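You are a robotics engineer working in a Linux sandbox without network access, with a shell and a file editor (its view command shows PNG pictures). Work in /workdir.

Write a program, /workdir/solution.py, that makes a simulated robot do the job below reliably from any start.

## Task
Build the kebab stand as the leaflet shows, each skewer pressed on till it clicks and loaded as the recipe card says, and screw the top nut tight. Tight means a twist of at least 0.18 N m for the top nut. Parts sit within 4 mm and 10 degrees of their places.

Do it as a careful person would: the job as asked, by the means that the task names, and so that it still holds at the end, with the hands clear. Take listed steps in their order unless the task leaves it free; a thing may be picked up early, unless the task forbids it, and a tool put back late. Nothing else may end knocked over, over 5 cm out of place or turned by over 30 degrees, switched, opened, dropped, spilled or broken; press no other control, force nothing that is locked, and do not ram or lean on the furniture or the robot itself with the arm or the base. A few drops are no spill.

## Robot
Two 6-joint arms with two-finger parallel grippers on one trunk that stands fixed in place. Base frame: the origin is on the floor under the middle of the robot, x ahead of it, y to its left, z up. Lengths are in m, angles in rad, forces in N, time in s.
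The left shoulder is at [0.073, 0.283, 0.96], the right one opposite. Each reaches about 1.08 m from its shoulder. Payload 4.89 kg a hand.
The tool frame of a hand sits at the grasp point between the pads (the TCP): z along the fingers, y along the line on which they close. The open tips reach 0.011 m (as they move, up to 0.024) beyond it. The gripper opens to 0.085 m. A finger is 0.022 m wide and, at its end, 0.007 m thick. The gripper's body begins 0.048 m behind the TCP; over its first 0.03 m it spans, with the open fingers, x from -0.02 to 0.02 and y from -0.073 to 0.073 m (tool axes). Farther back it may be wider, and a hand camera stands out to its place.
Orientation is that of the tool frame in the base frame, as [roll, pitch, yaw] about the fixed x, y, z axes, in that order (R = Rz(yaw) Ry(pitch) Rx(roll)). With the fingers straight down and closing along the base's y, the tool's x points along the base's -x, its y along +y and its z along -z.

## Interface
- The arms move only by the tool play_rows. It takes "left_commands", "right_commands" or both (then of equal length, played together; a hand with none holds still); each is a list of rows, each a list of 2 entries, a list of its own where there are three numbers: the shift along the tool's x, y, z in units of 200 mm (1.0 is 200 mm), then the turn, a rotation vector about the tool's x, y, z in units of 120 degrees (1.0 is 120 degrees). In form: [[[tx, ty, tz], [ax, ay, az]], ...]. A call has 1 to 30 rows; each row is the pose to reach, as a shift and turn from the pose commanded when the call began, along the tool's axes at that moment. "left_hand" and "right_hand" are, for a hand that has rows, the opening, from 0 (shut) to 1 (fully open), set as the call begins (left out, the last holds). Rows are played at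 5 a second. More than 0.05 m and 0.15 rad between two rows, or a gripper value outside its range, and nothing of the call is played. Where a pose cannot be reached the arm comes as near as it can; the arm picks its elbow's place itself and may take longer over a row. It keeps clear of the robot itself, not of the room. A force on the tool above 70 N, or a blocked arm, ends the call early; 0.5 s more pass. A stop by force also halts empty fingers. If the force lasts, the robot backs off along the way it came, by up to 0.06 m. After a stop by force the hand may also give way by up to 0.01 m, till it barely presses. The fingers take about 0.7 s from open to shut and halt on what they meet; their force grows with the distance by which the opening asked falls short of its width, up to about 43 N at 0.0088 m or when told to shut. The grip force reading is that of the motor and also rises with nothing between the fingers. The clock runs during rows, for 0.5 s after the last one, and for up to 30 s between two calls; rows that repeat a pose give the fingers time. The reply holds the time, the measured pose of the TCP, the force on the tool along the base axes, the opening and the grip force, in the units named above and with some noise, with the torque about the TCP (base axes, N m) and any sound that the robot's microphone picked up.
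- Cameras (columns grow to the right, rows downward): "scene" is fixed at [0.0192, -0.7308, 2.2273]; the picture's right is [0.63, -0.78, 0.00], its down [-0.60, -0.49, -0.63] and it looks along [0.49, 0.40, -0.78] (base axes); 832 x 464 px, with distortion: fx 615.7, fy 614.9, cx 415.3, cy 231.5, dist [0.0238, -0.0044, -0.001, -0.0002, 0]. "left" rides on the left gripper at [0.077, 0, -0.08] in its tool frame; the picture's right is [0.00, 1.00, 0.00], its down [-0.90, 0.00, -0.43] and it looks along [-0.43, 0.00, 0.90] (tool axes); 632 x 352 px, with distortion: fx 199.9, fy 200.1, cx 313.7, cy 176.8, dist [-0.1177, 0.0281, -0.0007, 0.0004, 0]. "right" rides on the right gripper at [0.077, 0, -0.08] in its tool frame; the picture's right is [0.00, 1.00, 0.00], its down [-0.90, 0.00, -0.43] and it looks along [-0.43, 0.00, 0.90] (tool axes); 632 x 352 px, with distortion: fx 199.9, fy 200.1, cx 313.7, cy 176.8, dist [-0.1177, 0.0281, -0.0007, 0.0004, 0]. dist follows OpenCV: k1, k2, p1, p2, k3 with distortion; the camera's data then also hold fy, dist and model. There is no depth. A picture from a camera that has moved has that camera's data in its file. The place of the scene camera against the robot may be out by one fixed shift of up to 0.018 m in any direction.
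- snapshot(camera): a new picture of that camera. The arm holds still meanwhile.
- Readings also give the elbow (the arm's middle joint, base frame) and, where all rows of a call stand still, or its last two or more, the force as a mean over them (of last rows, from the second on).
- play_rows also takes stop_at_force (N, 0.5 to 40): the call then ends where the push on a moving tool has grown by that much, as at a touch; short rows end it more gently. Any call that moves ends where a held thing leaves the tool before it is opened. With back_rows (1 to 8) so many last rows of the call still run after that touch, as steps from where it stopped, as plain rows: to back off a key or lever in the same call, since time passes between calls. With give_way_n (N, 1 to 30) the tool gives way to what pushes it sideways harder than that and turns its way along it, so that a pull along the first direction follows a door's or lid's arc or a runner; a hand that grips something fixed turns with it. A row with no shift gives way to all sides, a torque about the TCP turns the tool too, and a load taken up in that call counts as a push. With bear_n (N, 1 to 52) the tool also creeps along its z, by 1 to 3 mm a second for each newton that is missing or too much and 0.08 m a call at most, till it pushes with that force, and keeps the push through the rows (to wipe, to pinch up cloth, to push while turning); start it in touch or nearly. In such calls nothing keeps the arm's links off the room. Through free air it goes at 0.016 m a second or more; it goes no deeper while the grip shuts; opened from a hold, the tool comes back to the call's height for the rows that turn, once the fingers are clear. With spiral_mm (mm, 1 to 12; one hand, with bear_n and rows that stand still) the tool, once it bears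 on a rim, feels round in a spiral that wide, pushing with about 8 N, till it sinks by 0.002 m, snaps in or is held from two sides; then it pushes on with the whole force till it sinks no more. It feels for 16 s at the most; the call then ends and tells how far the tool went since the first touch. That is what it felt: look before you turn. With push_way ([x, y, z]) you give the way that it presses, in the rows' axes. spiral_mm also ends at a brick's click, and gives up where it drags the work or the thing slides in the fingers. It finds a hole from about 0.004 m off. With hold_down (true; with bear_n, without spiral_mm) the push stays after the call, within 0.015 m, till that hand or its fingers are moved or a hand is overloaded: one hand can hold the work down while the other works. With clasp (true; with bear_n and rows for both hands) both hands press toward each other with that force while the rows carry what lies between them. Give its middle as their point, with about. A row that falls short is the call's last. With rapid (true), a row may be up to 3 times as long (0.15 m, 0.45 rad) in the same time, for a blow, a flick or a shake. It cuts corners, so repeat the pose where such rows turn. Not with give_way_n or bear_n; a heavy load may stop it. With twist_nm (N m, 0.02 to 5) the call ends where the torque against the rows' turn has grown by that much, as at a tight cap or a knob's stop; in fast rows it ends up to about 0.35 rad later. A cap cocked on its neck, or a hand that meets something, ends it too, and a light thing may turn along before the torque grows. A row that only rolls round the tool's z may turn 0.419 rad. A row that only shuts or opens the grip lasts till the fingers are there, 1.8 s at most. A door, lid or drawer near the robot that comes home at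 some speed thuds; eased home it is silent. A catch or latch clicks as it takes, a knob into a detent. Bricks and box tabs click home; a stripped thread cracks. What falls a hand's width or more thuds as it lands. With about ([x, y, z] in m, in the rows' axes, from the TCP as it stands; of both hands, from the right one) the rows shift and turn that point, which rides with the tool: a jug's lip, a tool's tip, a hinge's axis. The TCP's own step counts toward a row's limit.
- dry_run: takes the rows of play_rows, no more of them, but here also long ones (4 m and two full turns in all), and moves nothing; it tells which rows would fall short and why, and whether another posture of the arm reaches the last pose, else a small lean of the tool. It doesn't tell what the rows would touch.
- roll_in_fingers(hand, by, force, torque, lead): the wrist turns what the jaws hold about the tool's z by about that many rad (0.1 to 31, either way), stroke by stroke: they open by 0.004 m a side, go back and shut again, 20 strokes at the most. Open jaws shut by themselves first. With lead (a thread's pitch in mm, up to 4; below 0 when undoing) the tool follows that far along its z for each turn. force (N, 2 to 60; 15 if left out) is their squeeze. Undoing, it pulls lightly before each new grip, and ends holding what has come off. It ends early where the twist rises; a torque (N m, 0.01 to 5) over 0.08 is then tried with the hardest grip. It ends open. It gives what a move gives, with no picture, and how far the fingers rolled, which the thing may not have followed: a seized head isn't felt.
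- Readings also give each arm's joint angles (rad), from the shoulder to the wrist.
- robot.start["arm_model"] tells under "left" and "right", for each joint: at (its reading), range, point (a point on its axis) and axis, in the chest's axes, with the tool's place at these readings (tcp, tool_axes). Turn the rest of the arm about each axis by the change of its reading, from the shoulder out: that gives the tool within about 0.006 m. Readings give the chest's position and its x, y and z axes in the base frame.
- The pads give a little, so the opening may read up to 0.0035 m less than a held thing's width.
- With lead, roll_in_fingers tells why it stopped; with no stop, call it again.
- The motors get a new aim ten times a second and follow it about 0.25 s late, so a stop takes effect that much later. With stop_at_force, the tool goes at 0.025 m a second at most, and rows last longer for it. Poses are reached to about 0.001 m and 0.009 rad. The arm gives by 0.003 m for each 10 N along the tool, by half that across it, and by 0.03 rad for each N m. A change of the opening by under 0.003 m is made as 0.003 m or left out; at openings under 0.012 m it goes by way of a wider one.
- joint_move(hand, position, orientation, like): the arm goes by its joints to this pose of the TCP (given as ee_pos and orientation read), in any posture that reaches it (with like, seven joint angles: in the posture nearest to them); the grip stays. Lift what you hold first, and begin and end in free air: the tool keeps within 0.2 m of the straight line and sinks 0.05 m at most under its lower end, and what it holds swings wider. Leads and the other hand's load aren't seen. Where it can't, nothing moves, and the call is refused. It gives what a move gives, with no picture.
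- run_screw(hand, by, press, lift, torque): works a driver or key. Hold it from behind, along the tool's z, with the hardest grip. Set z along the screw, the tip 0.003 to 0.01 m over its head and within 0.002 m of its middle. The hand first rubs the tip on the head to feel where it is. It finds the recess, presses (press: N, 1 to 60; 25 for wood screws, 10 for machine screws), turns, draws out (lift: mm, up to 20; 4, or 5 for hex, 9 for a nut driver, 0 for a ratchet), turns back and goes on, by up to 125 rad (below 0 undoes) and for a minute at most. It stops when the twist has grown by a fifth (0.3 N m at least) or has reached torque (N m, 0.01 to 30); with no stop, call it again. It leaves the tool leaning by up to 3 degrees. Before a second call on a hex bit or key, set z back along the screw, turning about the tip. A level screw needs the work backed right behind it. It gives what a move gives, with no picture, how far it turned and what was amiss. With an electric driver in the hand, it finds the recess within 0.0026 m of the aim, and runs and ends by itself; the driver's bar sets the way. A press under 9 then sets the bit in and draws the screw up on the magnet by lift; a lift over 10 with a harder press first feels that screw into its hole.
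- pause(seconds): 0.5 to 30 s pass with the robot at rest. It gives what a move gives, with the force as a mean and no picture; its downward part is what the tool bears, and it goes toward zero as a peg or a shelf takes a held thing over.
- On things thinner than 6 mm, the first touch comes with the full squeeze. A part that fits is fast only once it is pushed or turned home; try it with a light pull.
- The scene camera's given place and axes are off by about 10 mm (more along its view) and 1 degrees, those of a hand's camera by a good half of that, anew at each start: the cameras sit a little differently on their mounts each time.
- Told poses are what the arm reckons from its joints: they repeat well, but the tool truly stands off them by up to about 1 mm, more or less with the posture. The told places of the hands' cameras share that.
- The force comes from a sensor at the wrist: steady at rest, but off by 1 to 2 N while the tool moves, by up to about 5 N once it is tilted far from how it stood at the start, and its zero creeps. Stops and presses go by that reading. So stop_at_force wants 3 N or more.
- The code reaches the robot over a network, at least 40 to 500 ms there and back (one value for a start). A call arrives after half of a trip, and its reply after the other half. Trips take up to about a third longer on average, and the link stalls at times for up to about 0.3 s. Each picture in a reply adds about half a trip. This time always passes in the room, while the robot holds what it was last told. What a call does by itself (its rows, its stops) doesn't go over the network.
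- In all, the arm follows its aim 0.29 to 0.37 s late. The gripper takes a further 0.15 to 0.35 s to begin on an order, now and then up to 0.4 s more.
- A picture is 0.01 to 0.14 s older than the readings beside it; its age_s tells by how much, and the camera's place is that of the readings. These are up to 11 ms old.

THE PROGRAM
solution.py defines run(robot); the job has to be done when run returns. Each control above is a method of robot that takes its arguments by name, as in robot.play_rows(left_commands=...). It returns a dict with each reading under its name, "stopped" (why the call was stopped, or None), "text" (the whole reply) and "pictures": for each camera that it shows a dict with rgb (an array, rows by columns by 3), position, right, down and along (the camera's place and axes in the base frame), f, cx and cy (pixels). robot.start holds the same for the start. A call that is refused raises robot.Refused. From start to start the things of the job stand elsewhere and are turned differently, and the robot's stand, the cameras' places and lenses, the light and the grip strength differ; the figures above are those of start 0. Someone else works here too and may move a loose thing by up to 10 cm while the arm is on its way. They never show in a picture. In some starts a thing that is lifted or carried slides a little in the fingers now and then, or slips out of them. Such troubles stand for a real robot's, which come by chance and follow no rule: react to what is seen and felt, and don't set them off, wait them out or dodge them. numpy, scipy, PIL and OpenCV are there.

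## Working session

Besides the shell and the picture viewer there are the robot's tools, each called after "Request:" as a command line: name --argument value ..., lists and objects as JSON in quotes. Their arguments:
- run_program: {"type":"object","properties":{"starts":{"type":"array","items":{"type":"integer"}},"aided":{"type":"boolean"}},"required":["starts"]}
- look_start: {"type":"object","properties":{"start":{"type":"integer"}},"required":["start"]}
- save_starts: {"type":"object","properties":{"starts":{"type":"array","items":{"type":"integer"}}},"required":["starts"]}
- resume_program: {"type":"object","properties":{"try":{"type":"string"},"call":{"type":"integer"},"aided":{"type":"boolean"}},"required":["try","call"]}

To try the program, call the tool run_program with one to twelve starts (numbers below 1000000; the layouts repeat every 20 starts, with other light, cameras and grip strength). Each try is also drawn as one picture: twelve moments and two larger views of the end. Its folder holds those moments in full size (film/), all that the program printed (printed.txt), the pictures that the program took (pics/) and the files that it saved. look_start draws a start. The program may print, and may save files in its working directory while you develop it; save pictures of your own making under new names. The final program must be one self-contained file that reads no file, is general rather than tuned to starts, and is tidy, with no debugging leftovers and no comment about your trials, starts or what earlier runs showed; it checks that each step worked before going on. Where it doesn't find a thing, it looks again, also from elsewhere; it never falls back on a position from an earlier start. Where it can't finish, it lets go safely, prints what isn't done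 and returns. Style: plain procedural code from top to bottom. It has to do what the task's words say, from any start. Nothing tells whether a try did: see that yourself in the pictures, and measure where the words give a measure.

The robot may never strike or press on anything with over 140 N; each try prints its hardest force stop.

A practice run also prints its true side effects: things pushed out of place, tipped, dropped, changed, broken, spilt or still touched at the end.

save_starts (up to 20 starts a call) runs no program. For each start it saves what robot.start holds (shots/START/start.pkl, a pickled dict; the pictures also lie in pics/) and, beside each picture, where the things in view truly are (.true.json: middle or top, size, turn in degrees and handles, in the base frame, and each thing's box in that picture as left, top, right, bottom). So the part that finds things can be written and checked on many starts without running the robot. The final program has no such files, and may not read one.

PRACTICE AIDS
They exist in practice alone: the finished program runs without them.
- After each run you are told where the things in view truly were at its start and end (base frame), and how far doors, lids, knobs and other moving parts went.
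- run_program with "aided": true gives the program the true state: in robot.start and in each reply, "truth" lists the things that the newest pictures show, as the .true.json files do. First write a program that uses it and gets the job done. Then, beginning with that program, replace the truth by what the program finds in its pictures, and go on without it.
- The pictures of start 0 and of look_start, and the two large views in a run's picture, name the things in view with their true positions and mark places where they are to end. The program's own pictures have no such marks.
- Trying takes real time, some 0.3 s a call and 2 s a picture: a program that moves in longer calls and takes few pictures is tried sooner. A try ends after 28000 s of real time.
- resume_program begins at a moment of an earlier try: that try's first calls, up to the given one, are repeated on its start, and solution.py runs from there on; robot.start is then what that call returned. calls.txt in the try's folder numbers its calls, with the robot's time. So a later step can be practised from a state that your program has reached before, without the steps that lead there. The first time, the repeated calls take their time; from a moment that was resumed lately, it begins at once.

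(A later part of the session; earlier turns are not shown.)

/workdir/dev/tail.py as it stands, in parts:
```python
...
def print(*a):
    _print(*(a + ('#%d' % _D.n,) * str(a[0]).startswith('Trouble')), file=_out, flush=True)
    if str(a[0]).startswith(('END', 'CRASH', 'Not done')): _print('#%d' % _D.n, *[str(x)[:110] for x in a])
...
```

```bash
cd /workdir; cat src/b_vision.py
```

```text
# ---------------------------------------------------------------- pictures

def make_view(hand, picture, tool, width):
    """A picture with its camera, balanced on the table's colour, and a mask of what the fingers leave free."""
    axes = Rotation.from_matrix(np.column_stack([picture["right"], picture["down"], picture["along"]]))
    view = SimpleNamespace(
        hand=hand, tool=tool, axes=axes.as_matrix(), position=np.array(picture["position"]),
        focal=np.array([picture["f"], picture["fy"]]), centre=np.array([picture["cx"], picture["cy"]]),
        dist=picture["dist"], rgb=picture["rgb"].astype(np.float32))
    mask = np.ones(view.rgb.shape[:2], np.uint8)
    mask[-40:] = 0
    pad = width / 2
    sections = [(0.013, pad - 0.001, pad + 0.010, finger_reach(width) + 0.002),     # half width, y from, y to, z
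                (0.014, pad - 0.001, pad + 0.018, -0.015), (0.021, 0.0, pad + 0.036, -0.05)]
    for side, pair in itertools.product((1, -1), zip(sections, sections[1:])):
        corners = [(x, side * y, z) for half, inner, outer, z in pair for x in (-half, half) for y in (inner, outer)]
        pixels = project(view, apply(tool, corners))
        cv2.fillConvexPoly(mask, cv2.convexHull(pixels.astype(np.int32)), 0)
    view.mask = cv2.erode(mask, np.ones((7, 7)), borderValue=0)

    pixels = project(view, ground_grid(0.01, TABLE))
    colours = sample(view.rgb, pixels)[sample(view.mask, pixels) > 0] + 1
    redness = np.log(colours[:, 0] / colours[:, 2])
    table = np.median(colours[redness < np.percentile(redness, 10) + 0.15], 0)
    job.casts[hand].append(table / table[2])
    view.rgb *= (TABLE_COLOUR / np.median(job.casts[hand], 0) / table[2]).astype(np.float32)
    return view


def camera(view, mount=None):
    """Place and axes of a view's camera, corrected for how it sits on its mount."""
    mount = job.mount[view.hand] if mount is None else mount
    return view.position + view.axes @ mount[:3], view.axes @ Rotation.from_rotvec(mount[3:]).as_matrix()


def project(view, points, mount=None):
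    position, axes = camera(view, mount)
    local = (np.asarray(points) - position) @ axes
    flat = local[..., :2] / np.maximum(local[..., 2:], 1e-6)
    flat /= np.maximum(np.linalg.norm(flat, axis=-1, keepdims=True) / 2.4, 1)
    x, y = flat[..., 0], flat[..., 1]
    k1, k2, p1, p2, k3 = view.dist
    r2 = x * x + y * y
    radial = 1 + r2 * (k1 + r2 * (k2 + r2 * k3))
    bent = np.stack([x * radial + 2 * p1 * x * y + p2 * (r2 + 2 * x * x),
                     y * radial + p1 * (r2 + 2 * y * y) + 2 * p2 * x * y], -1)
    return bent * view.focal + view.centre


def sample(image, pixels):
    grid = pixels.reshape(len(pixels), -1, 2).astype(np.float32)
    values = cv2.remap(image, grid, None, cv2.INTER_LINEAR)
    return values.reshape(pixels.shape[:-1] + image.shape[2:])


def ground_grid(step, height, area=WORK_AREA):
    xs, ys = np.arange(area[0], area[1], step), np.arange(area[2], area[3], step)
    return np.stack(np.broadcast_arrays(xs[:, None], ys[None, :], height), -1)


def colour_classes(rgb):
    hue, saturation, value = np.moveaxis(cv2.cvtColor(rgb, cv2.COLOR_RGB2HSV), -1, 0)

    def hues(first, last, least_saturation):
        return ((hue - first) % 360 < last - first) & (saturation > least_saturation)

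    return {
        "table": hues(200, 230, 0.27) & (value > 0.22) | hues(185, 230, 0.14) & (value > 0.7),
        "corn": hues(38, 60, 0.25) & (value > 0.3),
        "onion": hues(265, 340, 0.08) & (value > 0.15),
        "courgette": hues(61, 160, 0.16),
        "tomato": hues(-15, 14, 0.33) & (value > 0.36),
        "cup": hues(0, 30, 0.5) & (value < 0.5),
        "rack": hues(20, 38, 0.24) & (saturation < 0.56),
        "handle": hues(170, 198, 0.52),
        "grey": (saturation < 0.27) & (value > 0.3),
        "dark": (value < 0.3) & (rgb[..., 2] > 0.9 * rgb[..., 0]),
    }


# ---------------------------------------------------------------- finding things roughly

CELL = 0.002


def colour_maps(views, height, area=WORK_AREA):
    """For each colour class, a map of the level at this height: the share of the views that show it there."""
    grid = ground_grid(CELL, height, area)
    maps, total = {}, np.zeros(grid.shape[:2])
    for view in views:
        pixels = project(view, grid)
        offset = camera(view)[0] - grid
        distance = np.linalg.norm(offset, axis=-1)
        weight = sample(view.mask, pixels) * (offset[..., 2] / distance) ** 3
        total += weight
        for name, shown in colour_classes(sample(view.rgb, pixels)).items():
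            maps[name] = maps.get(name, 0) + weight * shown
    maps = {name: (summed / np.maximum(total, 0.02)).astype(np.float32) for name, summed in maps.items()}
    return dict(maps, grid=grid, seen=total > 0.02)


def mean_under(image, stencil, reach):
    """The mean of a map under a stencil, given as a test on x and y, for each place of the stencil."""
    steps = np.arange(-round(reach / CELL), round(reach / CELL) + 1) * CELL
    kernel = stencil(steps[:, None], steps[None, :]).astype(np.float32)
    return cv2.filter2D(image, -1, kernel / kernel.sum(), borderType=cv2.BORDER_CONSTANT)


def ring_mean(image, inner, outer):
    return mean_under(image, lambda x, y: (np.hypot(x, y) >= inner) & (np.hypot(x, y) <= outer), outer)


def bar_mean(image, yaws, start, end, half_width):
    def bars(x, y):
        along = np.array([x * np.cos(yaw) + y * np.sin(yaw) for yaw in yaws])
        across = np.array([y * np.cos(yaw) - x * np.sin(yaw) for yaw in yaws])
        return ((along >= start) & (along <= end) & (abs(across) <= half_width)).any(0)

    return mean_under(image, bars, end + half_width)


def likeness(kind, maps):
    """How much each place of the maps looks like a thing of this kind, and the thing's yaw there."""
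    if kind == "stand":
        yaws = np.radians(np.arange(0, 360, 6))
        pan = ring_mean(1 - maps["table"], 0.06, 0.09) * (0.5 + ring_mean(maps["table"], 0.095, 0.11)) / 1.5
        scores = [pan * bar_mean(maps["handle"], [yaw], 0.112, 0.148, 0.01) for yaw in yaws]
    elif kind == "board":
        yaws = np.radians(np.arange(0, 180, 3))
        covered = sum(maps[name] for name in FOODS + ("grey",)).clip(0, 1) * maps["seen"]
        scores = [2.3 * bar_mean(covered, [yaw], -0.15, 0.15, 0.13)
                  - 1.3 * bar_mean(1 - maps["table"], [yaw], -0.175, 0.175, 0.155) for yaw in yaws]
    elif kind == "rack":
        yaws = np.radians(np.arange(0, 180, 4))
        scores = [bar_mean(maps["rack"], [yaw], -0.075, 0.075, 0.025) for yaw in yaws]
    elif kind == "holder":
        yaws = np.radians(np.arange(0, 120, 5))
        scores = [bar_mean(maps["grey"], yaw + PEG_ANGLES - PEG_ANGLES[0], 0, 0.058, 0.004)
                  - 1.5 * bar_mean(1 - maps["table"], yaw + PEG_ANGLES - PEG_ANGLES[0] + np.pi, 0.025, 0.06, 0.012)
                  for yaw in yaws]
    else:
        yaws, radius = [0.0], SIZE[kind][0]
        colour = maps[{"nut": "dark", "skewer": "grey"}.get(kind, kind)]
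        scores = [ring_mean(colour, {"corn": 0.016}.get(kind, 0.005), radius)
                  - 1.5 * ring_mean(colour, radius + 0.012, radius + 0.02)]
    return np.max(scores, 0), np.asarray(yaws)[np.argmax(scores, 0)]


def candidates(kind, maps, count, allowed=True):
    """The likeliest places of things of a kind, best first, as (score, x and y, yaw)."""
    score, yaw = likeness(kind, maps)
    score = np.nan_to_num(score) * allowed
    found = []
    for _ in range(count):
        cell = np.unravel_index(score.argmax(), score.shape)
        place = maps["grid"][cell][:2]
        found.append((score[cell], place, yaw[cell]))
        score[np.linalg.norm(maps["grid"][..., :2] - place, axis=-1) < 0.035] = 0
    return found


def board_distance(points):
    """How far points lie outside the cutting board; below zero on it."""
    local = (points[..., :2] - job.board[:2, 3]) @ job.board[:2, :2]
    return (abs(local) - BOARD_HALF).max(-1)


def find_table(maps, things=()):
    """Note the table's front and side edges, and the line where the signs stand on it."""
    grid = maps["grid"]
    blue = ndimage.binary_opening(maps["table"] > 0.5, np.ones((5, 3))) | (board_distance(grid) < 0.005)
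    labels = ndimage.label(blue)[0]
    blue = labels == 1 + np.bincount(labels.ravel())[1:].argmax()
    columns = np.flatnonzero(blue.sum(0) > 0.12 / CELL)
    job.table = (np.median(grid[blue.argmax(0)[columns], 0, 0]), grid[0, columns[0], 1], grid[0, columns[-1], 1])
    free = (maps["table"] > 0.35) | (board_distance(grid) < 0.01) | (table_margin(grid) < 0.01)
    for thing in things:
        free |= np.linalg.norm(grid[..., :2] - thing.pose[:2, 3], axis=-1) < SIZE[thing.kind][0] + 0.004
    labels = ndimage.label(ndimage.binary_opening(~free, np.ones((15, 15))))[0]
    signs = np.isin(labels, labels[-1]) & (labels > 0)
    signs[-1] = True
    job.signs = grid[signs.argmax(0), np.arange(grid.shape[1])]


def table_margin(points):
    """How far points lie within the table's front and side edges."""
    front, right, left = job.table
    return np.minimum(points[..., 0] - front, np.minimum(points[..., 1] - right, left - points[..., 1]))


def sign_margin(points):
    """How far points lie in front of the signs."""
    return np.interp(points[..., 1], job.signs[:, 1], job.signs[:, 0]) - points[..., 0]


def on_table(points):
    return (table_margin(points) > -0.005) & (sign_margin(points) > 0)


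# ---------------------------------------------------------------- calibrating a hand's camera

def find_hole(view, guess, reach):
    """Where the view shows the dark hole of a piece of food, on the level of this guess at it; or None."""
    step, edge = 0.0005, 24
    grid = ground_grid(step, guess[2], np.repeat(guess[:2], 2) + (reach + edge * step) * np.array([-1, 1, -1, 1]))
    pixels = project(view, grid)
    offset = camera(view)[0] - guess
    if offset[2] < 0.62 * np.linalg.norm(offset):
        return None
    light = sample(view.rgb, pixels).max(-1) + 0.01
    middle = ndimage.gaussian_filter(light, 5)
    darkness = 1 - middle / ndimage.gaussian_filter(light, 9)
    around = np.min([np.roll(middle, shift, (0, 1)) for shift in np.round(18 * heading(np.arange(8) * np.pi / 4))
                     [:, :2].astype(int)], 0)
    likely = (darkness == ndimage.maximum_filter(darkness, 5)) * (around - middle)
    likely *= ndimage.minimum_filter(sample(view.mask, pixels), 2 * edge - 8)
    likely = np.pad(likely[edge:-edge, edge:-edge], edge)
    row, column = np.unravel_index(likely.argmax(), likely.shape)
    if likely.max() < 0.04:
        return None
    shift = [peak_offset(*darkness[row - 1:row + 2, column]), peak_offset(*darkness[row, column - 1:column + 2]), 0]
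    return grid[row, column] + step * np.array(shift)


def peak_offset(before, peak, after):
    return np.clip(0.5 * (after - before) / np.maximum(2 * peak - before - after, 1e-9), -0.5, 0.5)


def hole_errors(views, tops, reach):
    """A function that tells by how many pixels the holes near these points miss given places, for a mount."""
    sights = []
    for view in views:
        holes = {index: find_hole(view, top, reach) for index, top in enumerate(tops)}
        seen = [index for index, hole in holes.items() if hole is not None]
        if seen:
            sights.append((view, seen, project(view, [holes[index] for index in seen])))

    def errors(points, mount=None):
        misses = [(project(view, points[seen], mount) - pixels).ravel() for view, seen, pixels in sights]
        return np.concatenate([np.zeros(0)] + misses)

    return errors


def calibrate(hand, views):
    """Find how the camera sits on its mount, from the holes in the food as seen from many sides."""
    maps = colour_maps(views, 0.76)
    foods = [(*place, SIZE[kind][1] - HOLE_SHADE) for kind in FOODS
             for score, place, _ in candidates(kind, maps, 3, maps["grid"][..., 0] < 1.05) if score > 0.35]
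    heights = np.reshape(foods, (-1, 3))[:, 2]
    tops = np.reshape(foods, (-1, 3)) + (TABLE + BOARD) / 2 * UP
    unknowns = np.concatenate([job.mount[hand], tops.ravel()])
    for reach, level_weight in ((0.022, 0), (0.01, 0), (0.004, 600)):
        misses = hole_errors(views, unknowns[6:].reshape(-1, 3), reach)
        if len(misses(tops)) < 40:
            raise Trouble(f"the {hand} camera sees too little of the food to be calibrated")

        def errors(values):
            points = values[6:].reshape(-1, 3)
            bases = points[:, 2] - heights
            return np.concatenate([misses(points, values[:6]), 5 * values[:6], 5 * (points - tops).ravel(),
                                   level_weight * (bases - nearest_level(bases))])

        unknowns = least_squares(errors, unknowns, loss="cauchy", f_scale=60 * reach, x_scale=0.001, max_nfev=40).x
        job.mount[hand] = unknowns[:6]
    if np.median(abs(misses(unknowns[6:].reshape(-1, 3)))) > 0.3:
        raise Trouble(f"the pictures of the {hand} camera do not agree with each other")


def food_pose(kind, place, views):
    """The pose of a piece of food near this place, from its hole. It lies flat, or leans on the board's edge."""
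    radius, height = SIZE[kind]
    guess = np.array([*place, (BOARD if board_distance(place) < 0 else TABLE) + height - HOLE_SHADE])
    top = guess
    for reach in (0.012, 0.004):
        misses = hole_errors(views, [top], reach)
        top = least_squares(lambda point: np.append(misses(point[None]), 30 * (point - guess)), top,
                            loss="cauchy", f_scale=60 * reach, x_scale=0.001).x
    base = top[2] + HOLE_SHADE - height
    if base < TABLE + 0.002 or board_distance(top) > radius + 0.015:
        return frame([*top[:2], TABLE])
    if board_distance(top) < (0.006 if base > BOARD - 0.0007 else -0.004):
        return frame([*top[:2], BOARD])
    outward = [board_distance(top + 0.002 * step) - board_distance(top - 0.002 * step) for step in np.eye(3)[:2]]
    pose = frame(top, np.arctan2(outward[1], outward[0]))
    pose[:3, :3] = pose[:3, :3] @ Rotation.from_rotvec([0, USUAL_LEAN, 0]).as_matrix()
    return pose @ frame([0, 0, HOLE_SHADE - height])


def nearest_level(height):
    return np.where(height > (TABLE + BOARD) / 2, BOARD, TABLE)


# ---------------------------------------------------------------- measuring things by their edges

DARKER = (-0.4, -0.4, -0.2)
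GREY_ON_BLUE = (1.4, 0.0, -0.83)
INSIDE = {  # weights of red, green and blue that make a thing stand out from what lies round it
    "corn": (0.5, 0.5, -1.0), "onion": (1.2, -1.4, 0.2), "courgette": (-0.2, 1.3, -1.1),
    "tomato": (1.0, -0.5, -0.5), "cup": (1.0, -0.3, -0.7), "handle": (-1.3, 1.0, 0.0),
    "nut": (0.2, -0.2, -0.8), "foot": (-0.62, 0.0, 1.0),
}
WALL = {  # radius of a round thing's outline, and the heights of its lower and upper edge
    "corn": (0.023, 0.0025, 0.0254), "onion": (0.0215, 0.0034, 0.0167), "courgette": (0.020, 0.001, 0.0187),
    "tomato": (0.019, 0.005, 0.0178), "cup": (0.027, 0.0055, 0.0207),
}


def circle(radius, height, weights, count, depth=0.0, centre=(0, 0, 0)):
    """Edge points: place, outward normal, depth of the wall below, and two sets of colour weights."""
    normals = heading(np.arange(count) * 2 * np.pi / count)
    return edge_rows(np.add(centre, radius * normals + height * UP), normals, depth, weights)


def straight(start, end, weights, count, depth=0.0):
    """Edge points along a line that has the thing on its left."""
    normal = np.cross(np.subtract(end, start), UP)
    return edge_rows(np.linspace(start, end, count), normal / np.linalg.norm(normal), depth, weights)


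def edge_rows(points, normals, depth, weights):
    rows = np.zeros((len(points), 13))
    rows[:, :3], rows[:, 3:6], rows[:, 6], rows[:, 7:] = points, normals, depth, np.resize(weights, 6)
    return rows


def turned_copies(rows, count):
    copies = []
    for step in range(count):
        turn = frame(0, step * 2 * np.pi / count)
        copies.append(np.column_stack([apply(turn, rows[:, :3]), apply(turn, rows[:, 3:6]), rows[:, 6:]]))
    return np.concatenate(copies)


def outline(kind):
    """The edges by which a thing of this kind is measured."""
    radius, height = SIZE[kind]
    if kind in WALL:
        rim, low, high = WALL[kind]
        parts = [circle(rim, high, INSIDE[kind], 48, depth=high - low), circle(0.0033, height, DARKER, 20)]
    elif kind == "skewer":
        parts = [circle(radius, FOOT_HEIGHT, (GREY_ON_BLUE, INSIDE["foot"]), 40)]
    elif kind == "nut":
        flat = straight((0.0153, -0.006, height), (0.0153, 0.006, height), INSIDE["nut"], 7, depth=0.012)
        parts = [turned_copies(flat, 6)]
    elif kind == "holder":
        arm = [circle(0.0091, 0.004, GREY_ON_BLUE, 16, centre=(PEG_RADIUS, 0, 0))[np.r_[0:6, 11:16]],
               straight((0.018, -0.005, 0.004), (0.041, -0.005, 0.004), GREY_ON_BLUE, 8),
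               straight((0.041, 0.005, 0.004), (0.018, 0.005, 0.004), GREY_ON_BLUE, 8)]
        parts = [turned_copies(np.concatenate(arm), 3), circle(radius, height, GREY_ON_BLUE, 24),
                 circle(0.003, height, DARKER, 16)]
    elif kind == "board":
        corners = [(x * BOARD_HALF[0], y * BOARD_HALF[1], height) for x, y in ((1, 1), (-1, 1), (-1, -1), (1, -1))]
        parts = [straight(corners[side - 1], corners[side], GREY_ON_BLUE, 30, depth=height) for side in range(4)]
    else:
        near, far, half, top = 0.109, 0.144, 0.0125, 0.0226
        parts = [circle(radius, 0.0191, GREY_ON_BLUE, 120)[4:-3],
                 straight((near, -half, top), (far, -half, top), INSIDE["handle"], 16, depth=0.0096),
                 straight((far, half, top), (near, half, top), INSIDE["handle"], 16, depth=0.0096)]
    return np.concatenate(parts)


def visible_edges(rows, pose, view, blockers):
    """Those edge points that the view shows: their rows, places, and normals in the picture."""
    points, normals = apply(pose, rows[:, :3]), rows[:, 3:6] @ pose[:3, :3].T
    eye = camera(view)[0]
    facing = np.sum((eye - points) * normals, 1) > 0
    points -= (facing * rows[:, 6])[:, None] * pose[:3, 2]
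    pixels = project(view, points)
    tangents = project(view, points + 1e-4 * np.cross(pose[:3, 2], normals)) - pixels
    across = tangents[:, ::-1] * [1, -1] / np.maximum(np.linalg.norm(tangents, axis=1, keepdims=True), 1e-12)
    across *= np.sign(np.sum((project(view, points + 1e-4 * normals) - pixels) * across, 1))[:, None]
    distance = np.linalg.norm(points - eye, axis=1)
    along = (points - eye) / distance[:, None] @ (blockers[:, :3] - eye).T
    miss = np.sum((blockers[:, :3] - eye) ** 2, 1) - along ** 2
    hidden = ((miss < (blockers[:, 3] + 0.002) ** 2) & (along > 0) & (along < distance[:, None] - 0.01)).any(1)
    shown = (sample(view.mask, pixels) > 0) & ~hidden
    return rows[shown], points[shown], across[shown]


def edge_strength(rows, view, pixels, across):
    """How sharply the colour turns into the thing's at these pixels, given as [edge point, trial, 2]."""
    step = 0.75 * across[:, None]
    change = sample(view.rgb, pixels - step) - sample(view.rgb, pixels + step)
    return np.einsum("ntc,nkc->ntk", change, rows[:, 7:].reshape(-1, 2, 3)).max(-1)


def search_pose(rows, pose, views, blockers, reach, yaws=(0.0,)):
    """The best of the poses that lie within this reach of the given one and are turned by one of the yaws."""
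    shifts = ground_grid(max(reach / 12, 0.0007), 0.0, reach * np.array([-1, 1.01, -1, 1.01])).reshape(-1, 3)
    best = (-np.inf, pose)
    for yaw in yaws:
        trial, score = pose @ frame(0, yaw), np.zeros(len(shifts))
        for view in views:
            shown, points, across = visible_edges(rows, trial, view, blockers)
            if len(shown):
                strength = edge_strength(shown, view, project(view, points[:, None] + shifts), across)
                score += np.tanh(strength / 0.06).sum(0)
        if score.max() > best[0]:
            best = (score.max(), frame(shifts[score.argmax()]) @ trial)
    return best[1]


def fit_pose(rows, pose, views, blockers, freedoms):
    """Slide and turn a thing till its edges lie on those in the views.

    Each freedom is a shift and a turn about the thing's origin, in the base's axes. Returns the pose, the
    share of the visible edge that was found, and how many edge points that is.
    """
    freedoms, offsets, pose = np.array(freedoms, float), np.linspace(-3, 3, 13), pose.copy()
    for tolerance in (2.0, 1.5, 1.0, 0.7, 0.6, 0.6):
        misses, slopes, weights = [np.zeros(0)], [np.zeros((0, len(freedoms)))], [np.zeros(0)]
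        for view in views:
            shown, points, across = visible_edges(rows, pose, view, blockers)
            if not len(shown):
                continue
            pixels = project(view, points)
            strength = edge_strength(shown, view, pixels[:, None] + offsets[:, None] * across[:, None], across)
            peak = 1 + (strength * np.exp(-(offsets / (2.5 * tolerance)) ** 2 / 2))[:, 1:-1].argmax(1)
            around = [strength[np.arange(len(peak)), peak + step] for step in (-1, 0, 1)]
            misses.append(offsets[peak] + 0.5 * peak_offset(*around))
            weights.append(np.clip(around[1] / 0.03 - 0.3, 0, 1))
            motion = freedoms[:, :3] + np.cross(freedoms[:, 3:], (points - pose[:3, 3])[:, None])
            moved = project(view, points[:, None] + 1e-5 * motion) - pixels[:, None]
            slopes.append(np.einsum("nfc,nc->nf", moved, across) / 1e-5)
        misses, slopes, weights = map(np.concatenate, (misses, slopes, weights))
        robust = weights / (1 + (misses / tolerance) ** 2) ** 2
        damping = np.diag(np.where(freedoms[:, :3].any(1), 1e5, 10))
        step = np.linalg.solve(slopes.T * robust @ slopes + damping, slopes.T @ (robust * misses)) @ freedoms
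        pose[:3, :3] = Rotation.from_rotvec(step[3:]).as_matrix() @ pose[:3, :3]
        pose[:3, 3] += step[:3]
    found = np.sum(weights * (abs(misses) < 1.2))
    return pose, found / max(len(misses), 1), found



def measure(kind, pose, views, reach, yaws=(0.0,), blockers=NO_BALLS):
    """The pose of a thing that stands near this one and at its height, and the share of its edge that was found."""
    rows = outline(kind)
    pose = search_pose(rows, pose, views, blockers, reach, yaws)
    freedoms = np.eye(6)[[0, 1, 5] if len(yaws) > 1 else [0, 1]]
    pose, share, found = fit_pose(rows, pose, views, blockers, freedoms)
    return pose, min(share, 3 * found / len(rows))


# ---------------------------------------------------------------- the recipe card

def read_recipe(view):
    """The foods for the LEFT, BACK and RIGHT skewer, from the bottom up, by the colours of the card's fields."""
    columns, rows = np.array([0.109, 0.0, -0.109]), np.array([0.038, 0.074, 0.110, 0.147])
    inside = [(y, z) for y in (-0.041, -0.02, 0.02, 0.041) for z in (-0.011, 0.011)]
    between = [(-0.054, 0.0), (0.054, 0.0)]
    spots = np.array([[[(column + y, row + z) for y, z in inside + between] for row in rows] for column in columns])
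    classes = colour_classes(view.rgb)
    colours = np.stack([classes[kind] & (view.mask > 0) for kind in FOODS], -1).astype(np.float32)
    feet = (job.signs[::2, None] * [1, 1, 0] + [(shift, 0, TABLE) for shift in np.arange(-0.02, 0.021, 0.005)])
    feet = feet[abs(feet[..., 1] - view.position[1]) < 0.3]
    best = (-np.inf, None)
    for yaw in np.radians(np.arange(-30, 31, 3)):
        on_card = spots @ [heading(yaw + np.pi / 2), 0.5 * heading(yaw) + 0.866 * UP]
        shown = sample(colours, project(view, feet[:, None, None, None] + on_card))
        shares = shown[..., :len(inside), :].mean(-2)
        score = (shares.max(-1) - 0.5 * shown[..., len(inside):, :].mean(-2).sum(-1)).mean((1, 2))
        if score.max() > best[0]:
            best = (score.max(), shares[score.argmax()])
    ranked = np.sort(best[1], -1)
    if (ranked[..., -1] - ranked[..., -2]).min() < 0.3:
        raise Trouble("the recipe card cannot be read")
    return [[FOODS[index] for index in column] for column in best[1].argmax(-1)]
```

```bash
cd /workdir/runs; for s in 0 1 2 3 4 5 6 7 8 9 10 15; do echo "== $s"; grep -E "^(Trouble|ODD|CRASH|END|giving)" 020_start$s/log.txt | cut -c1-130 | head -16; done
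```

```text
== 0
Trouble: the skewer does not go on. #122
Trouble: the right hand has no clear way to where it has to go. #207
Trouble: the right hand has no clear way to where it has to go. #212
Trouble: the right hand has no clear way to where it has to go. #215
Trouble: the right hand has no clear way to where it has to go. #216
Trouble: the right hand has no clear way to where it has to go. #217
Trouble: the right hand has no clear way to where it has to go. #218
giving up
CRASH Trouble('the right hand has no clear way to where it has to go')
END real 580 MISSING hol0.869 cup0.889 cor0.781 oni0.802 cou0.821 tom0.841 oni0.776 cou0.794 tom0.815 cor0.839 cou0.777 tom0.798 c
== 1
END real 1897 ALL IN PLACE
== 2
Trouble: the fingers have not got the tomato. #407
Trouble: the right hand has no clear way to where it has to go. #410
Trouble: the right hand has no clear way to where it has to go. #413
Trouble: the right hand has no clear way to where it has to go. #416
Trouble: the right hand has no clear way to where it has to go. #419
Trouble: the right hand has no clear way to where it has to go. #422
giving up
CRASH Trouble('the right hand has no clear way to where it has to go')
END real 895 MISSING hol0.869 cup0.889 tom0.841 cor0.839 oni0.844
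== 3
Trouble: the left hand has no clear way to where it has to go. #384
Trouble: the left hand has no clear way to where it has to go. #387
Trouble: the left hand has no clear way to where it has to go. #390
Trouble: the left hand has no clear way to where it has to go. #391
Trouble: the left hand has no clear way to where it has to go. #392
Trouble: the left hand has no clear way to where it has to go. #393
giving up
CRASH Trouble('the left hand has no clear way to where it has to go')
END real 990 MISSING hol0.869 cup0.889 tom0.841 cor0.839 oni0.844
== 4
Trouble: the fingers have not got the onion. #181
Trouble: the onion slipped out of the left hand. #240
Trouble: the onion slipped out of the left hand. #551
END real 2269 ALL IN PLACE
== 5
Trouble: the right hand has no clear way to where it has to go. #133
Trouble: the right hand has no clear way to where it has to go. #138
Trouble: the right hand has no clear way to where it has to go. #141
Trouble: the right hand has no clear way to where it has to go. #144
Trouble: the right hand has no clear way to where it has to go. #145
Trouble: the right hand has no clear way to where it has to go. #146
giving up
CRASH Trouble('the right hand has no clear way to where it has to go')
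END real 369 MISSING hol0.869 cup0.889 cor0.781 oni0.802 cou0.821 tom0.841 oni0.776 cou0.794 tom0.815 cor0.839 cou0.777 tom0.798 c
== 6
Trouble: the skewer does not go on. #99
Trouble: the stand is no longer where it was. #164
Trouble: no skewer is to be seen. #245
Trouble: no skewer is to be seen. #287
Trouble: no skewer is to be seen. #328
Trouble: no skewer is to be seen. #367
Trouble: no skewer is to be seen. #408
Trouble: no skewer is to be seen. #449
giving up
END real 1100 MISSING hol0.869 cup0.889 cor0.781 oni0.802 cou0.821 tom0.841 oni0.776 cou0.794 tom0.815 cor0.839 cou0.777 tom0.798 
== 7
END real 2116 ALL IN PLACE
== 8
Trouble: the fingers have not got the tomato. #275
Trouble: the right hand has no clear way to where it has to go. #278
Trouble: the right hand has no clear way to where it has to go. #281
Trouble: the right hand has no clear way to where it has to go. #282
Trouble: the right hand has no clear way to where it has to go. #283
Trouble: the right hand has no clear way to where it has to go. #284
giving up
CRASH Trouble('the right hand has no clear way to where it has to go')
END real 686 MISSING hol0.869 cup0.889 cou0.814 tom0.834 tom0.815 cou0.836 tom0.798 cou0.819 oni0.837
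== 9
Trouble: the fingers have not got the tomato. #279
Trouble: the fingers have not got the tomato. #377
Trouble: the tomato slipped out of the right hand. #438
Trouble: the fingers have not got the tomato. #491
Trouble: the fingers have not got the tomato. #545
Trouble: the fingers have not got the tomato. #597
Trouble: the fingers have not got the tomato. #651
giving up
END real 1436 MISSING hol0.869 cup0.889 tom0.841 cor0.839 cor0.822 oni0.844
== 10
Trouble: the onion is no longer where it was. #168
Trouble: the corn slipped out of the right hand. #478
END real 2456 ALL IN PLACE
== 15
Trouble: the right hand has no clear way to where it has to go. #274
Trouble: the right hand did not get where it was sent. #277
Trouble: the right hand has no clear way to where it has to go. #280
Trouble: the right hand has no clear way to where it has to go. #282
Trouble: the right hand has no clear way to where it has to go. #283
Trouble: the right hand has no clear way to where it has to go. #285
giving up
CRASH Trouble('the right hand has no clear way to where it has to go')
END real 710 MISSING hol0.869 cup0.889 cou0.821 tom0.841 cou0.794 tom0.815 cor0.839 tom0.798 cor0.822 oni0.844
```

```bash
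cd /workdir/runs; grep -n "#1[0-9][0-9]" 020_start5/log.txt | cut -c1-190 | sed -n 1,70p; tail -25 020_start5/log.txt | cut -c1-150
```

```text
41:  #102 t230 r hand=0.471 [0.8181 0.0244 0.9358] F [0.4, 0.3, -0.1] Tz -0.01 w 0.04 0.0  
42:#103 real 291 FIT_ON ('skewer', 1)
43:#103 real 291 TAKE skewer [ 0.713 -0.284  0.745] right tilt 5 yaw 50 -> 30 stand rel 0.750 cost 0.6
44:  #107 t239 r hand=0.224 [ 0.7123 -0.2839  0.9118] F [0.0, -0.6, -0.1] Tz 0.01 w 0.0189 0.1  
45:  #108 measure skewer q0.97 moved [-0.1  0.1  0. ] 0.0 err [ -1.8 -49.5  -0. ] tilt 0
46:  #110 t244 r stop=4 [ 0.7138 -0.2833  0.8569] F [0.0, 0.0, 0.3] Tz 0.01 w 0.0189 0.0  
47:  #111 t246 r hand=0.0 [ 0.7138 -0.2833  0.8568] F [0.3, 0.0, 0.1] Tz 0.01 w 0.0048 34.6  
48:  #112 t248 r  [ 0.7138 -0.2833  0.8568] F [0.5, 0.1, 0.2] Tz 0.01 w 0.0048 34.7  
49:  #113 measure skewer q0.95 moved [-0.2  0.1  0. ] 0.0 err [ -2.  -49.4  -0. ] tilt 0
50:  #115 held skewer in take: err [ -1.8 -49.4  35.3] tilt 0
51:  #118 held skewer in thread: err [176.3 213.2  30.4] tilt 0
52:  #118 measure stand q0.98 moved [1.1 0.  0. ] -0.2 err [0.4 0.1 0. ] yaw -0.3 tilt 0
53:  #120 t261 r stop=4 [ 0.8925 -0.0205  0.8632] F [0.3, -0.6, 0.5] Tz 0.01 w 0.0048 35.1 STOP  the force on the tool changed by as m 
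54:  #121 t262 r hand=0.224 [ 0.8925 -0.0205  0.8633] F [0.2, -0.3, 0.1] Tz 0.02 w 0.0189 0.0  
55:  #123 t266 r hand=0.0 [ 0.892  -0.0206  0.918 ] F [0.0, -0.1, -0.3] Tz -0.01 w 0.0 30.2  
56:  #127 t271 r stop=4 [ 0.8931 -0.0245  0.9074] F [-0.1, -0.2, 0.7] Tz 0.01 w 0.0 30.6 STOP  the force on the tool changed by as m 
57:  #128 t273 r bear=15 push= [ 0.8929 -0.0246  0.907 ] F [-0.1, 0.0, 14.9] Tz 0.02 w 0.0 30.7  
58:  #129 t275 r bear=25 push= [ 0.8927 -0.0249  0.9057] F [-0.3, 0.1, 25.2] Tz 0.02 w 0.0 30.5  snap
59:  #132 t280 r hand=0.471 [ 0.8923 -0.0252  0.9358] F [0.3, -0.2, -0.6] Tz 0.0 w 0.04 0.0  
60:#133 real 354 FIT_ON ('skewer', 2)
61:#133 real 354 TAKE skewer [ 0.714 -0.234  0.745] right tilt 0 yaw 70 -> 70 stand rel 0.750 cost 0.4
62:Trouble: the right hand has no clear way to where it has to go. #133
63:#133 real 354 BACK_OFF 
64:  #134 t282 r hand=0.635 [ 0.8923 -0.0252  0.9358] F [-0.1, -0.1, -0.5] Tz 0.0 w 0.0541 0.0  
65:#137 real 359 SURVEY 
66:  #138 t287 r hand=1.0 [ 0.8905 -0.0258  0.9589] F [-0.1, 0.3, -0.8] Tz -0.01 w 0.0849 0.0  
67:Trouble: the right hand has no clear way to where it has to go. #138
68:#138 real 360 BACK_OFF 
69:  #139 t289 r hand=1.0 [ 0.8905 -0.0258  0.9589] F [0.2, 0.1, -0.7] Tz 0.0 w 0.0849 0.0  
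70:#140 real 362 SURVEY 
71:  #141 t291 r hand=1.0 [ 0.8905 -0.0258  0.9589] F [0.0, 0.0, -0.6] Tz 0.0 w 0.0849 0.1  
72:Trouble: the right hand has no clear way to where it has to go. #141
73:#141 real 363 BACK_OFF 
74:  #142 t292 r hand=1.0 [ 0.8905 -0.0258  0.9589] F [-0.5, 0.2, -0.6] Tz 0.0 w 0.0849 0.1  
75:#143 real 365 SURVEY 
76:  #144 t294 r hand=1.0 [ 0.8899 -0.0255  0.9602] F [-0.1, 0.0, -0.6] Tz 0.0 w 0.0849 0.0  
77:Trouble: the right hand has no clear way to where it has to go. #144
78:#144 real 366 BACK_OFF 
79:#144 real 366 SURVEY 
80:  #145 t295 r hand=1.0 [ 0.8899 -0.0254  0.9602] F [-0.1, -0.2, -0.6] Tz -0.01 w 0.0849 0.1  
81:Trouble: the right hand has no clear way to where it has to go. #145
82:#145 real 367 BACK_OFF 
83:#145 real 367 SURVEY 
84:  #146 t296 r hand=1.0 [ 0.8899 -0.0255  0.9602] F [-0.3, 0.0, -0.6] Tz -0.01 w 0.0849 0.0  
85:Trouble: the right hand has no clear way to where it has to go. #146
87:#146 real 368 BACK_OFF 
#144 real 366 SURVEY 
  #145 t295 r hand=1.0 [ 0.8899 -0.0254  0.9602] F [-0.1, -0.2, -0.6] Tz -0.01 w 0.0849 0.1  
Trouble: the right hand has no clear way to where it has to go. #145
#145 real 367 BACK_OFF 
#145 real 367 SURVEY 
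  #146 t296 r hand=1.0 [ 0.8899 -0.0255  0.9602] F [-0.3, 0.0, -0.6] Tz -0.01 w 0.0849 0.0  
Trouble: the right hand has no clear way to where it has to go. #146
giving up
#146 real 368 BACK_OFF 
CRASH Trouble('the right hand has no clear way to where it has to go')
 Traceback (most recent call last):
  File "solution.py", line 1445, in run
    try: _run(_Proxy(robot))
         ~~~~^^^^^^^^^^^^^^^
  File "solution.py", line 1369, in run
    travel(job.hand, PARKED[job.hand])
    ~~~~~~^^^^^^^^^^^^^^^^^^^^^^^^^^^^
  File "solution.py", line 983, in travel
    for corner in plan_way(hand, job.pose[hand], goal, job.width[hand], load):
                  ~~~~~~~~^^^^^^^^^^^^^^^^^^^^^^^^^^^^^^^^^^^^^^^^^^^^^^^^^^^
  File "solution.py", line 740, in plan_way
    raise Trouble(f"the {hand} hand has no clear way to where it has to go")
<run_path>.Trouble: the right hand has no clear way to where it has to go

END real 369 MISSING hol0.869 cup0.889 cor0.781 oni0.802 cou0.821 tom0.841 oni0.776 cou0.794 tom0.815 cor0.839 cou0.777 tom0.798 cor0.822 oni0.844
```

```bash
cd /workdir/runs; grep -B14 -A8 "not got the tomato" 020_start2/log.txt | cut -c1-190; echo ======; grep -B14 -A6 "not got the tomato" 020_start8/log.txt | cut -c1-190; echo ======; grep -B12 -A3 "not got the tomato. #279" 020_start9/log.txt | cut -c1-190
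```

```text
  #386 measure stand q1.00 moved [ 0.2 -0.1  0. ] -0.5 err [0.2 0.  0. ] yaw -0.2 tilt 0
  #390 t694 r stop=4 [ 0.8142 -0.116   0.8934] F [-0.1, -0.3, 0.9] Tz 0.02 w 0.0476 14.0  
  #391 t697 r stop=4 [ 0.8143 -0.1159  0.8462] F [0.1, -1.0, 0.3] Tz 0.01 w 0.0476 13.9  
  #392 t698 r hand=0.729 [ 0.8143 -0.1159  0.8462] F [0.3, -1.1, 1.1] Tz 0.01 w 0.0623 0.0  
#394 real 851 FIT_ON ('tomato', 0)
#394 real 851 TAKE tomato [ 0.992 -0.107  0.74 ] right tilt -25 yaw -120 -> 100 stand rel 0.842 cost 1.8
  #399 t718 r hand=0.635 [ 0.9889 -0.1136  0.8233] F [1.2, -1.7, 2.7] Tz 0.17 w 0.0545 0.1  
  #400 measure tomato q0.96 moved [-0.6  0.5  0. ] 0.0 err [ 1.3 -0.   0. ] tilt 0
  #402 t722 r stop=4 [ 0.9877 -0.112   0.768 ] F [0.9, -1.9, 3.1] Tz 0.16 w 0.0545 0.1  
  #403 t724 r hand=0.576 [ 0.9877 -0.112   0.768 ] F [0.8, -1.9, 3.1] Tz 0.17 w 0.0496 0.1  
  #404 t725 r hand=0.518 [ 0.9877 -0.112   0.768 ] F [1.3, -1.7, 3.2] Tz 0.19 w 0.0444 0.1  
  #405 t726 r hand=0.474 [ 0.9877 -0.112   0.768 ] F [1.0, -2.0, 2.9] Tz 0.18 w 0.0409 0.0  
  #406 t728 r hand=0.426 [ 0.988  -0.1121  0.7693] F [0.5, -2.1, 4.5] Tz 0.16 w 0.0328 18.5  
  #407 t729 r  [ 0.9877 -0.1119  0.7678] F [0.9, -1.6, 2.7] Tz 0.16 w 0.0391 0.1 STOP  the held thing left the tool; the com 
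Trouble: the fingers have not got the tomato. #407
#407 real 877 BACK_OFF 
  #408 t730 r hand=0.625 [ 0.9877 -0.1119  0.7677] F [0.8, -1.7, 2.6] Tz 0.15 w 0.0531 0.1  
#409 real 881 SURVEY 
  #410 t735 r hand=1.0 [ 0.9857 -0.1118  0.9599] F [1.2, -2.4, 1.9] Tz 0.19 w 0.0853 0.0  
Trouble: the right hand has no clear way to where it has to go. #410
#410 real 882 BACK_OFF 
  #411 t736 r hand=1.0 [ 0.9857 -0.1118  0.9599] F [1.6, -1.9, 1.9] Tz 0.19 w 0.0853 0.1  
#412 real 884 SURVEY 
======
  #258 measure stand q0.99 moved [-0.2  0.2  0. ] -0.1 err [-0.5 -1.1 -0. ] yaw 0.4 tilt 0
  #260 t518 l stop=4 [ 0.6732 -0.1051  0.8946] F [-0.2, 0.1, 0.3] Tz -0.01 w 0.0389 10.7  
  #261 t521 l stop=4 [ 0.6736 -0.1049  0.8464] F [-0.4, -0.6, 0.1] Tz 0.0 w 0.0389 10.3  
  #262 t523 l hand=0.647 [ 0.6736 -0.1049  0.8464] F [0.1, -0.4, 0.0] Tz 0.0 w 0.0552 0.2  
#264 real 644 FIT_ON ('tomato', 2)
#264 real 649 TAKE tomato [ 0.912 -0.179  0.74 ] right tilt 0 yaw -30 -> -30 stand rel 0.820 cost 1.6
  #267 t542 r hand=0.635 [ 0.9116 -0.1782  0.8216] F [-0.1, -0.3, 0.3] Tz 0.02 w 0.054 0.0  
  #268 measure tomato q0.96 moved [0.8 0.1 0. ] 0.0 err [1.1 0.2 0. ] tilt 0
  #270 t547 r stop=4 [ 0.9129 -0.1785  0.7667] F [-0.1, -0.4, 0.0] Tz 0.03 w 0.054 0.0  
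  #271 t548 r hand=0.576 [ 0.9129 -0.1784  0.7669] F [0.0, -0.5, -0.2] Tz 0.03 w 0.0493 0.0  
  #272 t550 r hand=0.518 [ 0.9129 -0.1785  0.7669] F [0.1, -0.4, -0.1] Tz 0.03 w 0.044 0.2  
  #273 t551 r hand=0.474 [ 0.9129 -0.1785  0.7669] F [0.0, -0.1, -0.2] Tz 0.03 w 0.04 0.0  
  #274 t553 r hand=0.426 [ 0.9129 -0.1784  0.7672] F [-0.5, -0.6, 2.0] Tz 0.03 w 0.0381 5.9  
  #275 t553 r  [ 0.9129 -0.1784  0.7663] F [0.7, -0.2, 0.2] Tz 0.03 w 0.0364 0.2 STOP  the held thing left the tool; the com 
Trouble: the fingers have not got the tomato. #275
#275 real 674 BACK_OFF 
  #276 t555 r hand=0.593 [ 0.9129 -0.1784  0.7664] F [0.7, -0.3, 0.7] Tz 0.03 w 0.0504 0.0  
#277 real 678 SURVEY 
  #278 t560 r hand=1.0 [ 0.9131 -0.1786  0.9595] F [0.7, 0.2, -0.4] Tz 0.02 w 0.0851 0.1  
Trouble: the right hand has no clear way to where it has to go. #278
#278 real 679 BACK_OFF 
======
  #265 t481 l stop=4 [ 0.7903 -0.121   0.8469] F [0.4, 0.0, 0.6] Tz -0.01 w 0.0384 11.0  
  #266 t483 l hand=0.647 [ 0.7903 -0.1209  0.847 ] F [0.2, 0.2, 0.9] Tz 0.0 w 0.0552 0.0  
#268 real 598 FIT_ON ('tomato', 2)
#268 real 604 TAKE tomato [0.823 0.351 0.74 ] left tilt 0 yaw 80 -> 80 stand rel 0.820 cost 1.5
  #271 t500 l hand=0.635 [0.8222 0.3496 0.8206] F [-0.2, -0.2, 0.3] Tz 0.01 w 0.0552 0.1  
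  #272 measure tomato q1.00 moved [0.4 0.3 0. ] 0.0 err [-0.  -0.2  0. ] tilt 0
  #274 t505 l stop=4 [0.8229 0.3508 0.7661] F [-0.1, 0.1, 1.0] Tz 0.02 w 0.0552 0.1  
  #275 t506 l hand=0.576 [0.8228 0.3508 0.7661] F [0.0, -0.1, 0.9] Tz 0.01 w 0.0492 0.1  
  #276 t508 l hand=0.518 [0.8231 0.3514 0.7661] F [-0.3, -0.1, 0.5] Tz 0.02 w 0.044 0.0  
  #277 t509 l hand=0.474 [0.8231 0.3514 0.7661] F [0.3, -0.1, 0.8] Tz 0.02 w 0.04 0.0  
  #278 t511 l hand=0.426 [0.8234 0.3516 0.7667] F [0.0, 0.2, 1.7] Tz 0.01 w 0.0344 26.6  
  #279 t512 l  [0.8234 0.3514 0.7659] F [-0.1, -0.5, 0.8] Tz 0.03 w 0.0369 0.0 STOP  the held thing left the tool; the com 
Trouble: the fingers have not got the tomato. #279
#279 real 628 BACK_OFF 
  #280 t513 l hand=0.599 [0.8233 0.3514 0.7659] F [0.2, -0.2, 0.7] Tz 0.02 w 0.0508 0.0  
#281 real 632 SURVEY 
```

```bash
cd /workdir/runs; cat > /tmp/cl.py <<'E'
import re,sys,glob
for f in sorted(glob.glob(sys.argv[1]+'/log.txt')):
    L=open(f).read().split('\n'); print('==',f)
    last={}
    for i,l in enumerate(L):
        m=re.match(r'#(\d+) real \d+ TAKE (\w+) \[(.*?)\] (\w+) tilt (\S+) yaw (\S+)',l)
        if not m: continue
        seq=[];seen=False
        for k in L[i+1:i+16]:
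            if 'stop=4' in k and not seen: seen=True; continue
            if 'measure' in k and seen or 'Trouble' in k: break
            mm=re.search(r't(\d+) .*\[(.*?)\] F \[(.*?)\].* w (\S+) (\S+)',k)
            if seen and mm: seq.append('%.1f/%s%s'%(float(mm[4])*1000,mm[5],'!'*('STOP' in k)))
        if m[2] in sys.argv[2].split(','): print(m[1],m[2][:3],m[4][0],'z',m[3].split()[-1],'t',m[5],'prev',last.get(m[4],'-')[:3],' '.join(seq[-3:]))
        last[m[4]]=m[2]
E
python3 /tmp/cl.py '020_start*' tomato
```

```text
== 020_start0/log.txt
== 020_start1/log.txt
261 tom l z 0.748 t 0 prev oni 40.3/0.1 37.5/3.8 37.5/3.0
310 tom r z 0.748 t -15 prev cou 40.3/0.0 38.1/4.7 38.1/4.2
364 tom l z 0.74 t -15 prev cor 40.3/0.1 38.1/3.9 38.1/4.0
== 020_start10/log.txt
311 tom l z 0.74 t 0 prev cou 40.0/0.0 37.6/3.8 37.6/4.4
386 tom l z 0.74 t 5 prev cou 40.4/0.0 37.6/3.4 37.6/3.6
436 tom l z 0.748 t 0 prev cor 40.4/0.1 38.0/4.6 38.0/4.5
== 020_start15/log.txt
== 020_start2/log.txt
286 tom l z 0.748 t -10 prev cou 40.9/0.0 37.1/3.8 37.1/3.2
341 tom r z 0.74 t 15 prev cou 40.3/0.0 37.7/3.0 37.7/3.2
394 tom r z 0.74 t -25 prev cor 40.9/0.0 32.8/18.5 39.1/0.1!
== 020_start3/log.txt
261 tom r z 0.74 t 0 prev oni 40.3/0.1 37.9/4.5 37.9/4.5
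334 tom r z 0.748 t 0 prev cou 40.3/0.0 37.9/5.2 37.9/4.1
384 tom l z 0.74 t 0 prev cor 
== 020_start4/log.txt
378 tom l z 0.74 t 0 prev cou 40.0/0.0 38.2/4.7 38.2/4.0
430 tom l z 0.748 t 0 prev cou 40.3/0.0 38.2/4.8 38.2/4.5
482 tom l z 0.74 t -5 prev cor 40.3/0.1 38.2/4.3 38.2/4.2
== 020_start5/log.txt
== 020_start6/log.txt
== 020_start7/log.txt
254 tom l z 0.74 t -5 prev cou 39.9/0.2 37.2/3.6 37.2/3.8
328 tom r z 0.748 t 5 prev cou 39.9/0.1 37.6/3.9 37.6/3.9
374 tom l z 0.74 t -15 prev cou 39.9/0.1 37.2/4.8 37.2/4.4
== 020_start8/log.txt
264 tom r z 0.74 t 0 prev oni 40.0/0.0 38.1/5.9 36.4/0.2!
== 020_start9/log.txt
268 tom l z 0.74 t 0 prev cou 40.0/0.0 34.4/26.6 36.9/0.0!
321 tom r z 0.74 t 0 prev cou 40.4/0.0 37.6/3.3 37.6/3.3
366 tom l z 0.74 t 5 prev cou 40.0/0.0 40.0/0.1 36.4/0.1!
417 tom r z 0.74 t 5 prev tom 40.0/0.0 37.6/5.5 37.6/5.0
480 tom l z 0.74 t 5 prev tom 40.4/0.0 36.4/0.2 36.4/0.0
533 tom l z 0.74 t 5 prev tom 40.4/0.0 36.4/0.0 36.4/0.1
585 tom l z 0.74 t 5 prev tom 40.4/0.0 36.4/0.1 36.4/0.1
639 tom l z 0.74 t 5 prev tom 40.4/0.0 36.4/0.1 36.4/0.1
```

```bash
cd /workdir/runs; python3 /tmp/cl.py '020_start[12479]' corn,onion,courgette,cup | awk '{printf "%s | ", $0; if (NR%2==0) print ""}' | cut -c1-200
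```

```text
== 020_start1/log.txt | 140 cor r z 0.74 t 0 prev ske 48.7/0.1 46.8/15.0 46.8/14.4 | 
163 oni r z 0.748 t 0 prev cor 45.3/0.0 42.5/7.2 42.5/7.9 | 186 cou l z 0.74 t 0 prev - 41.2/0.1 39.1/9.0 39.1/9.5 | 
211 oni l z 0.74 t 10 prev cou 45.6/0.0 42.8/8.3 42.8/8.5 | 235 cou r z 0.74 t 0 prev oni 40.9/0.0 39.1/10.3 39.1/10.6 | 
287 cou l z 0.748 t 5 prev tom 41.2/0.1 38.7/9.7 39.1/9.8 | 338 cor l z 0.74 t 0 prev cou 48.4/0.0 47.7/19.2 47.7/19.8 | 
389 cor l z 0.748 t 10 prev tom 48.4/0.0 47.7/18.4 47.7/17.8 | 415 oni l z 0.745 t 0 prev cor 45.6/0.0 42.8/8.4 42.8/7.8 | 
438 oni l z 0.74 t 0 prev oni 45.3/0.0 42.5/8.2 42.5/8.3 | 483 cup r z 0.74 t 0 prev hol 52.7/16.8 52.7/17.0 | 
== 020_start2/log.txt | 135 cor l z 0.748 t 0 prev - 48.4/0.1 47.6/12.6 47.6/13.1 | 
159 oni r z 0.748 t 5 prev ske 46.1/0.1 43.2/8.8 43.2/9.2 | 184 cou l z 0.74 t -10 prev cor 41.5/0.0 39.1/9.4 39.1/8.7 | 
210 oni l z 0.748 t 0 prev cou 45.5/0.0 43.2/8.9 43.2/8.5 | 236 cou l z 0.745 t 0 prev oni 42.0/0.0 39.1/9.1 39.1/9.1 | 
260 cou r z 0.748 t 5 prev oni 41.5/0.0 38.9/7.8 38.9/8.1 | 315 cou l z 0.748 t -15 prev tom 40.9/0.1 38.9/9.3 38.9/9.4 | 
367 cor r z 0.74 t 0 prev tom 48.4/0.1 47.6/13.8 47.6/14.0 | == 020_start4/log.txt | 
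141 cor l z 0.74 t 0 prev - 48.2/0.0 47.5/11.9 47.5/12.3 | 167 oni l z 0.74 t 0 prev cor 45.7/0.1 40.3/0.0 40.3/0.1 | 
223 oni l z 0.74 t 0 prev oni 45.4/0.0 43.2/8.1 43.2/7.5 | 280 oni l z 0.74 t 0 prev oni 45.4/0.0 43.2/8.4 43.2/8.4 | 
304 cou l z 0.748 t 0 prev oni 41.8/0.0 39.6/7.8 39.6/7.2 | 329 oni l z 0.748 t 0 prev cou 45.7/0.0 43.2/9.8 43.2/9.2 | 
353 cou l z 0.748 t 0 prev oni 41.0/0.1 39.2/8.3 39.2/8.3 | 404 cou l z 0.748 t 0 prev tom 41.0/0.1 39.2/8.0 39.2/7.8 | 
457 cor l z 0.748 t 0 prev tom 49.0/0.0 47.5/14.1 47.5/14.3 | 508 cor l z 0.74 t 0 prev tom 49.0/0.1 47.5/15.1 47.5/15.0 | 
534 oni l z 0.748 t 0 prev cor 45.7/0.0 42.8/8.5 42.8/9.3 | 593 oni r z 0.74 t 0 prev ske 45.4/0.0 43.2/9.1 43.2/9.1 | 
644 cup r z 0.74 t 0 prev hol 52.9/17.6 52.9/18.2 | == 020_start7/log.txt | 
136 cor r z 0.74 t 0 prev ske 47.9/0.0 47.6/17.3 47.6/17.7 | 160 oni r z 0.748 t 0 prev cor 46.1/0.0 43.2/9.0 43.2/8.7 | 
184 cou r z 0.748 t 0 prev oni 41.1/0.0 38.8/9.5 38.8/9.7 | 207 oni l z 0.748 t 0 prev - 45.2/0.0 42.3/8.9 42.3/9.1 | 
232 cou l z 0.74 t 10 prev oni 42.0/0.0 38.8/10.9 38.8/11.1 | 280 cou l z 0.746 t 0 prev tom 41.1/0.1 39.3/8.8 39.3/9.5 | 
302 cou r z 0.748 t 0 prev cou 41.1/0.1 38.8/10.0 38.8/10.5 | 351 cor r z 0.748 t 0 prev tom 47.9/0.1 47.6/16.9 47.6/17.0 | 
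397 cor r z 0.74 t 5 prev cor 48.5/0.0 47.3/17.2 47.3/18.0 | 422 oni l z 0.747 t 0 prev tom 46.1/0.2 42.3/9.3 42.3/8.6 | 
447 oni r z 0.748 t 0 prev cor 45.2/0.0 42.3/10.0 42.3/9.8 | 496 cup r z 0.74 t 0 prev hol 53.2/19.0 53.2/18.9 | 
== 020_start9/log.txt | 143 cor r z 0.74 t 0 prev ske 48.8/0.0 47.6/17.3 47.6/17.3 | 
169 oni r z 0.74 t 0 prev cor 44.8/0.0 43.2/9.0 43.2/8.6 | 194 cou r z 0.748 t 0 prev oni 41.3/0.1 38.8/11.0 38.8/11.1 | 
219 oni l z 0.74 t 0 prev - 45.2/0.1 42.3/10.9 42.3/11.7 | 244 cou l z 0.748 t 5 prev oni 40.8/0.1 38.4/11.0 38.4/11.7 | 
343 cou l z 0.748 t 0 prev tom 41.3/0.0 38.8/8.8 38.8/8.7 | 
```

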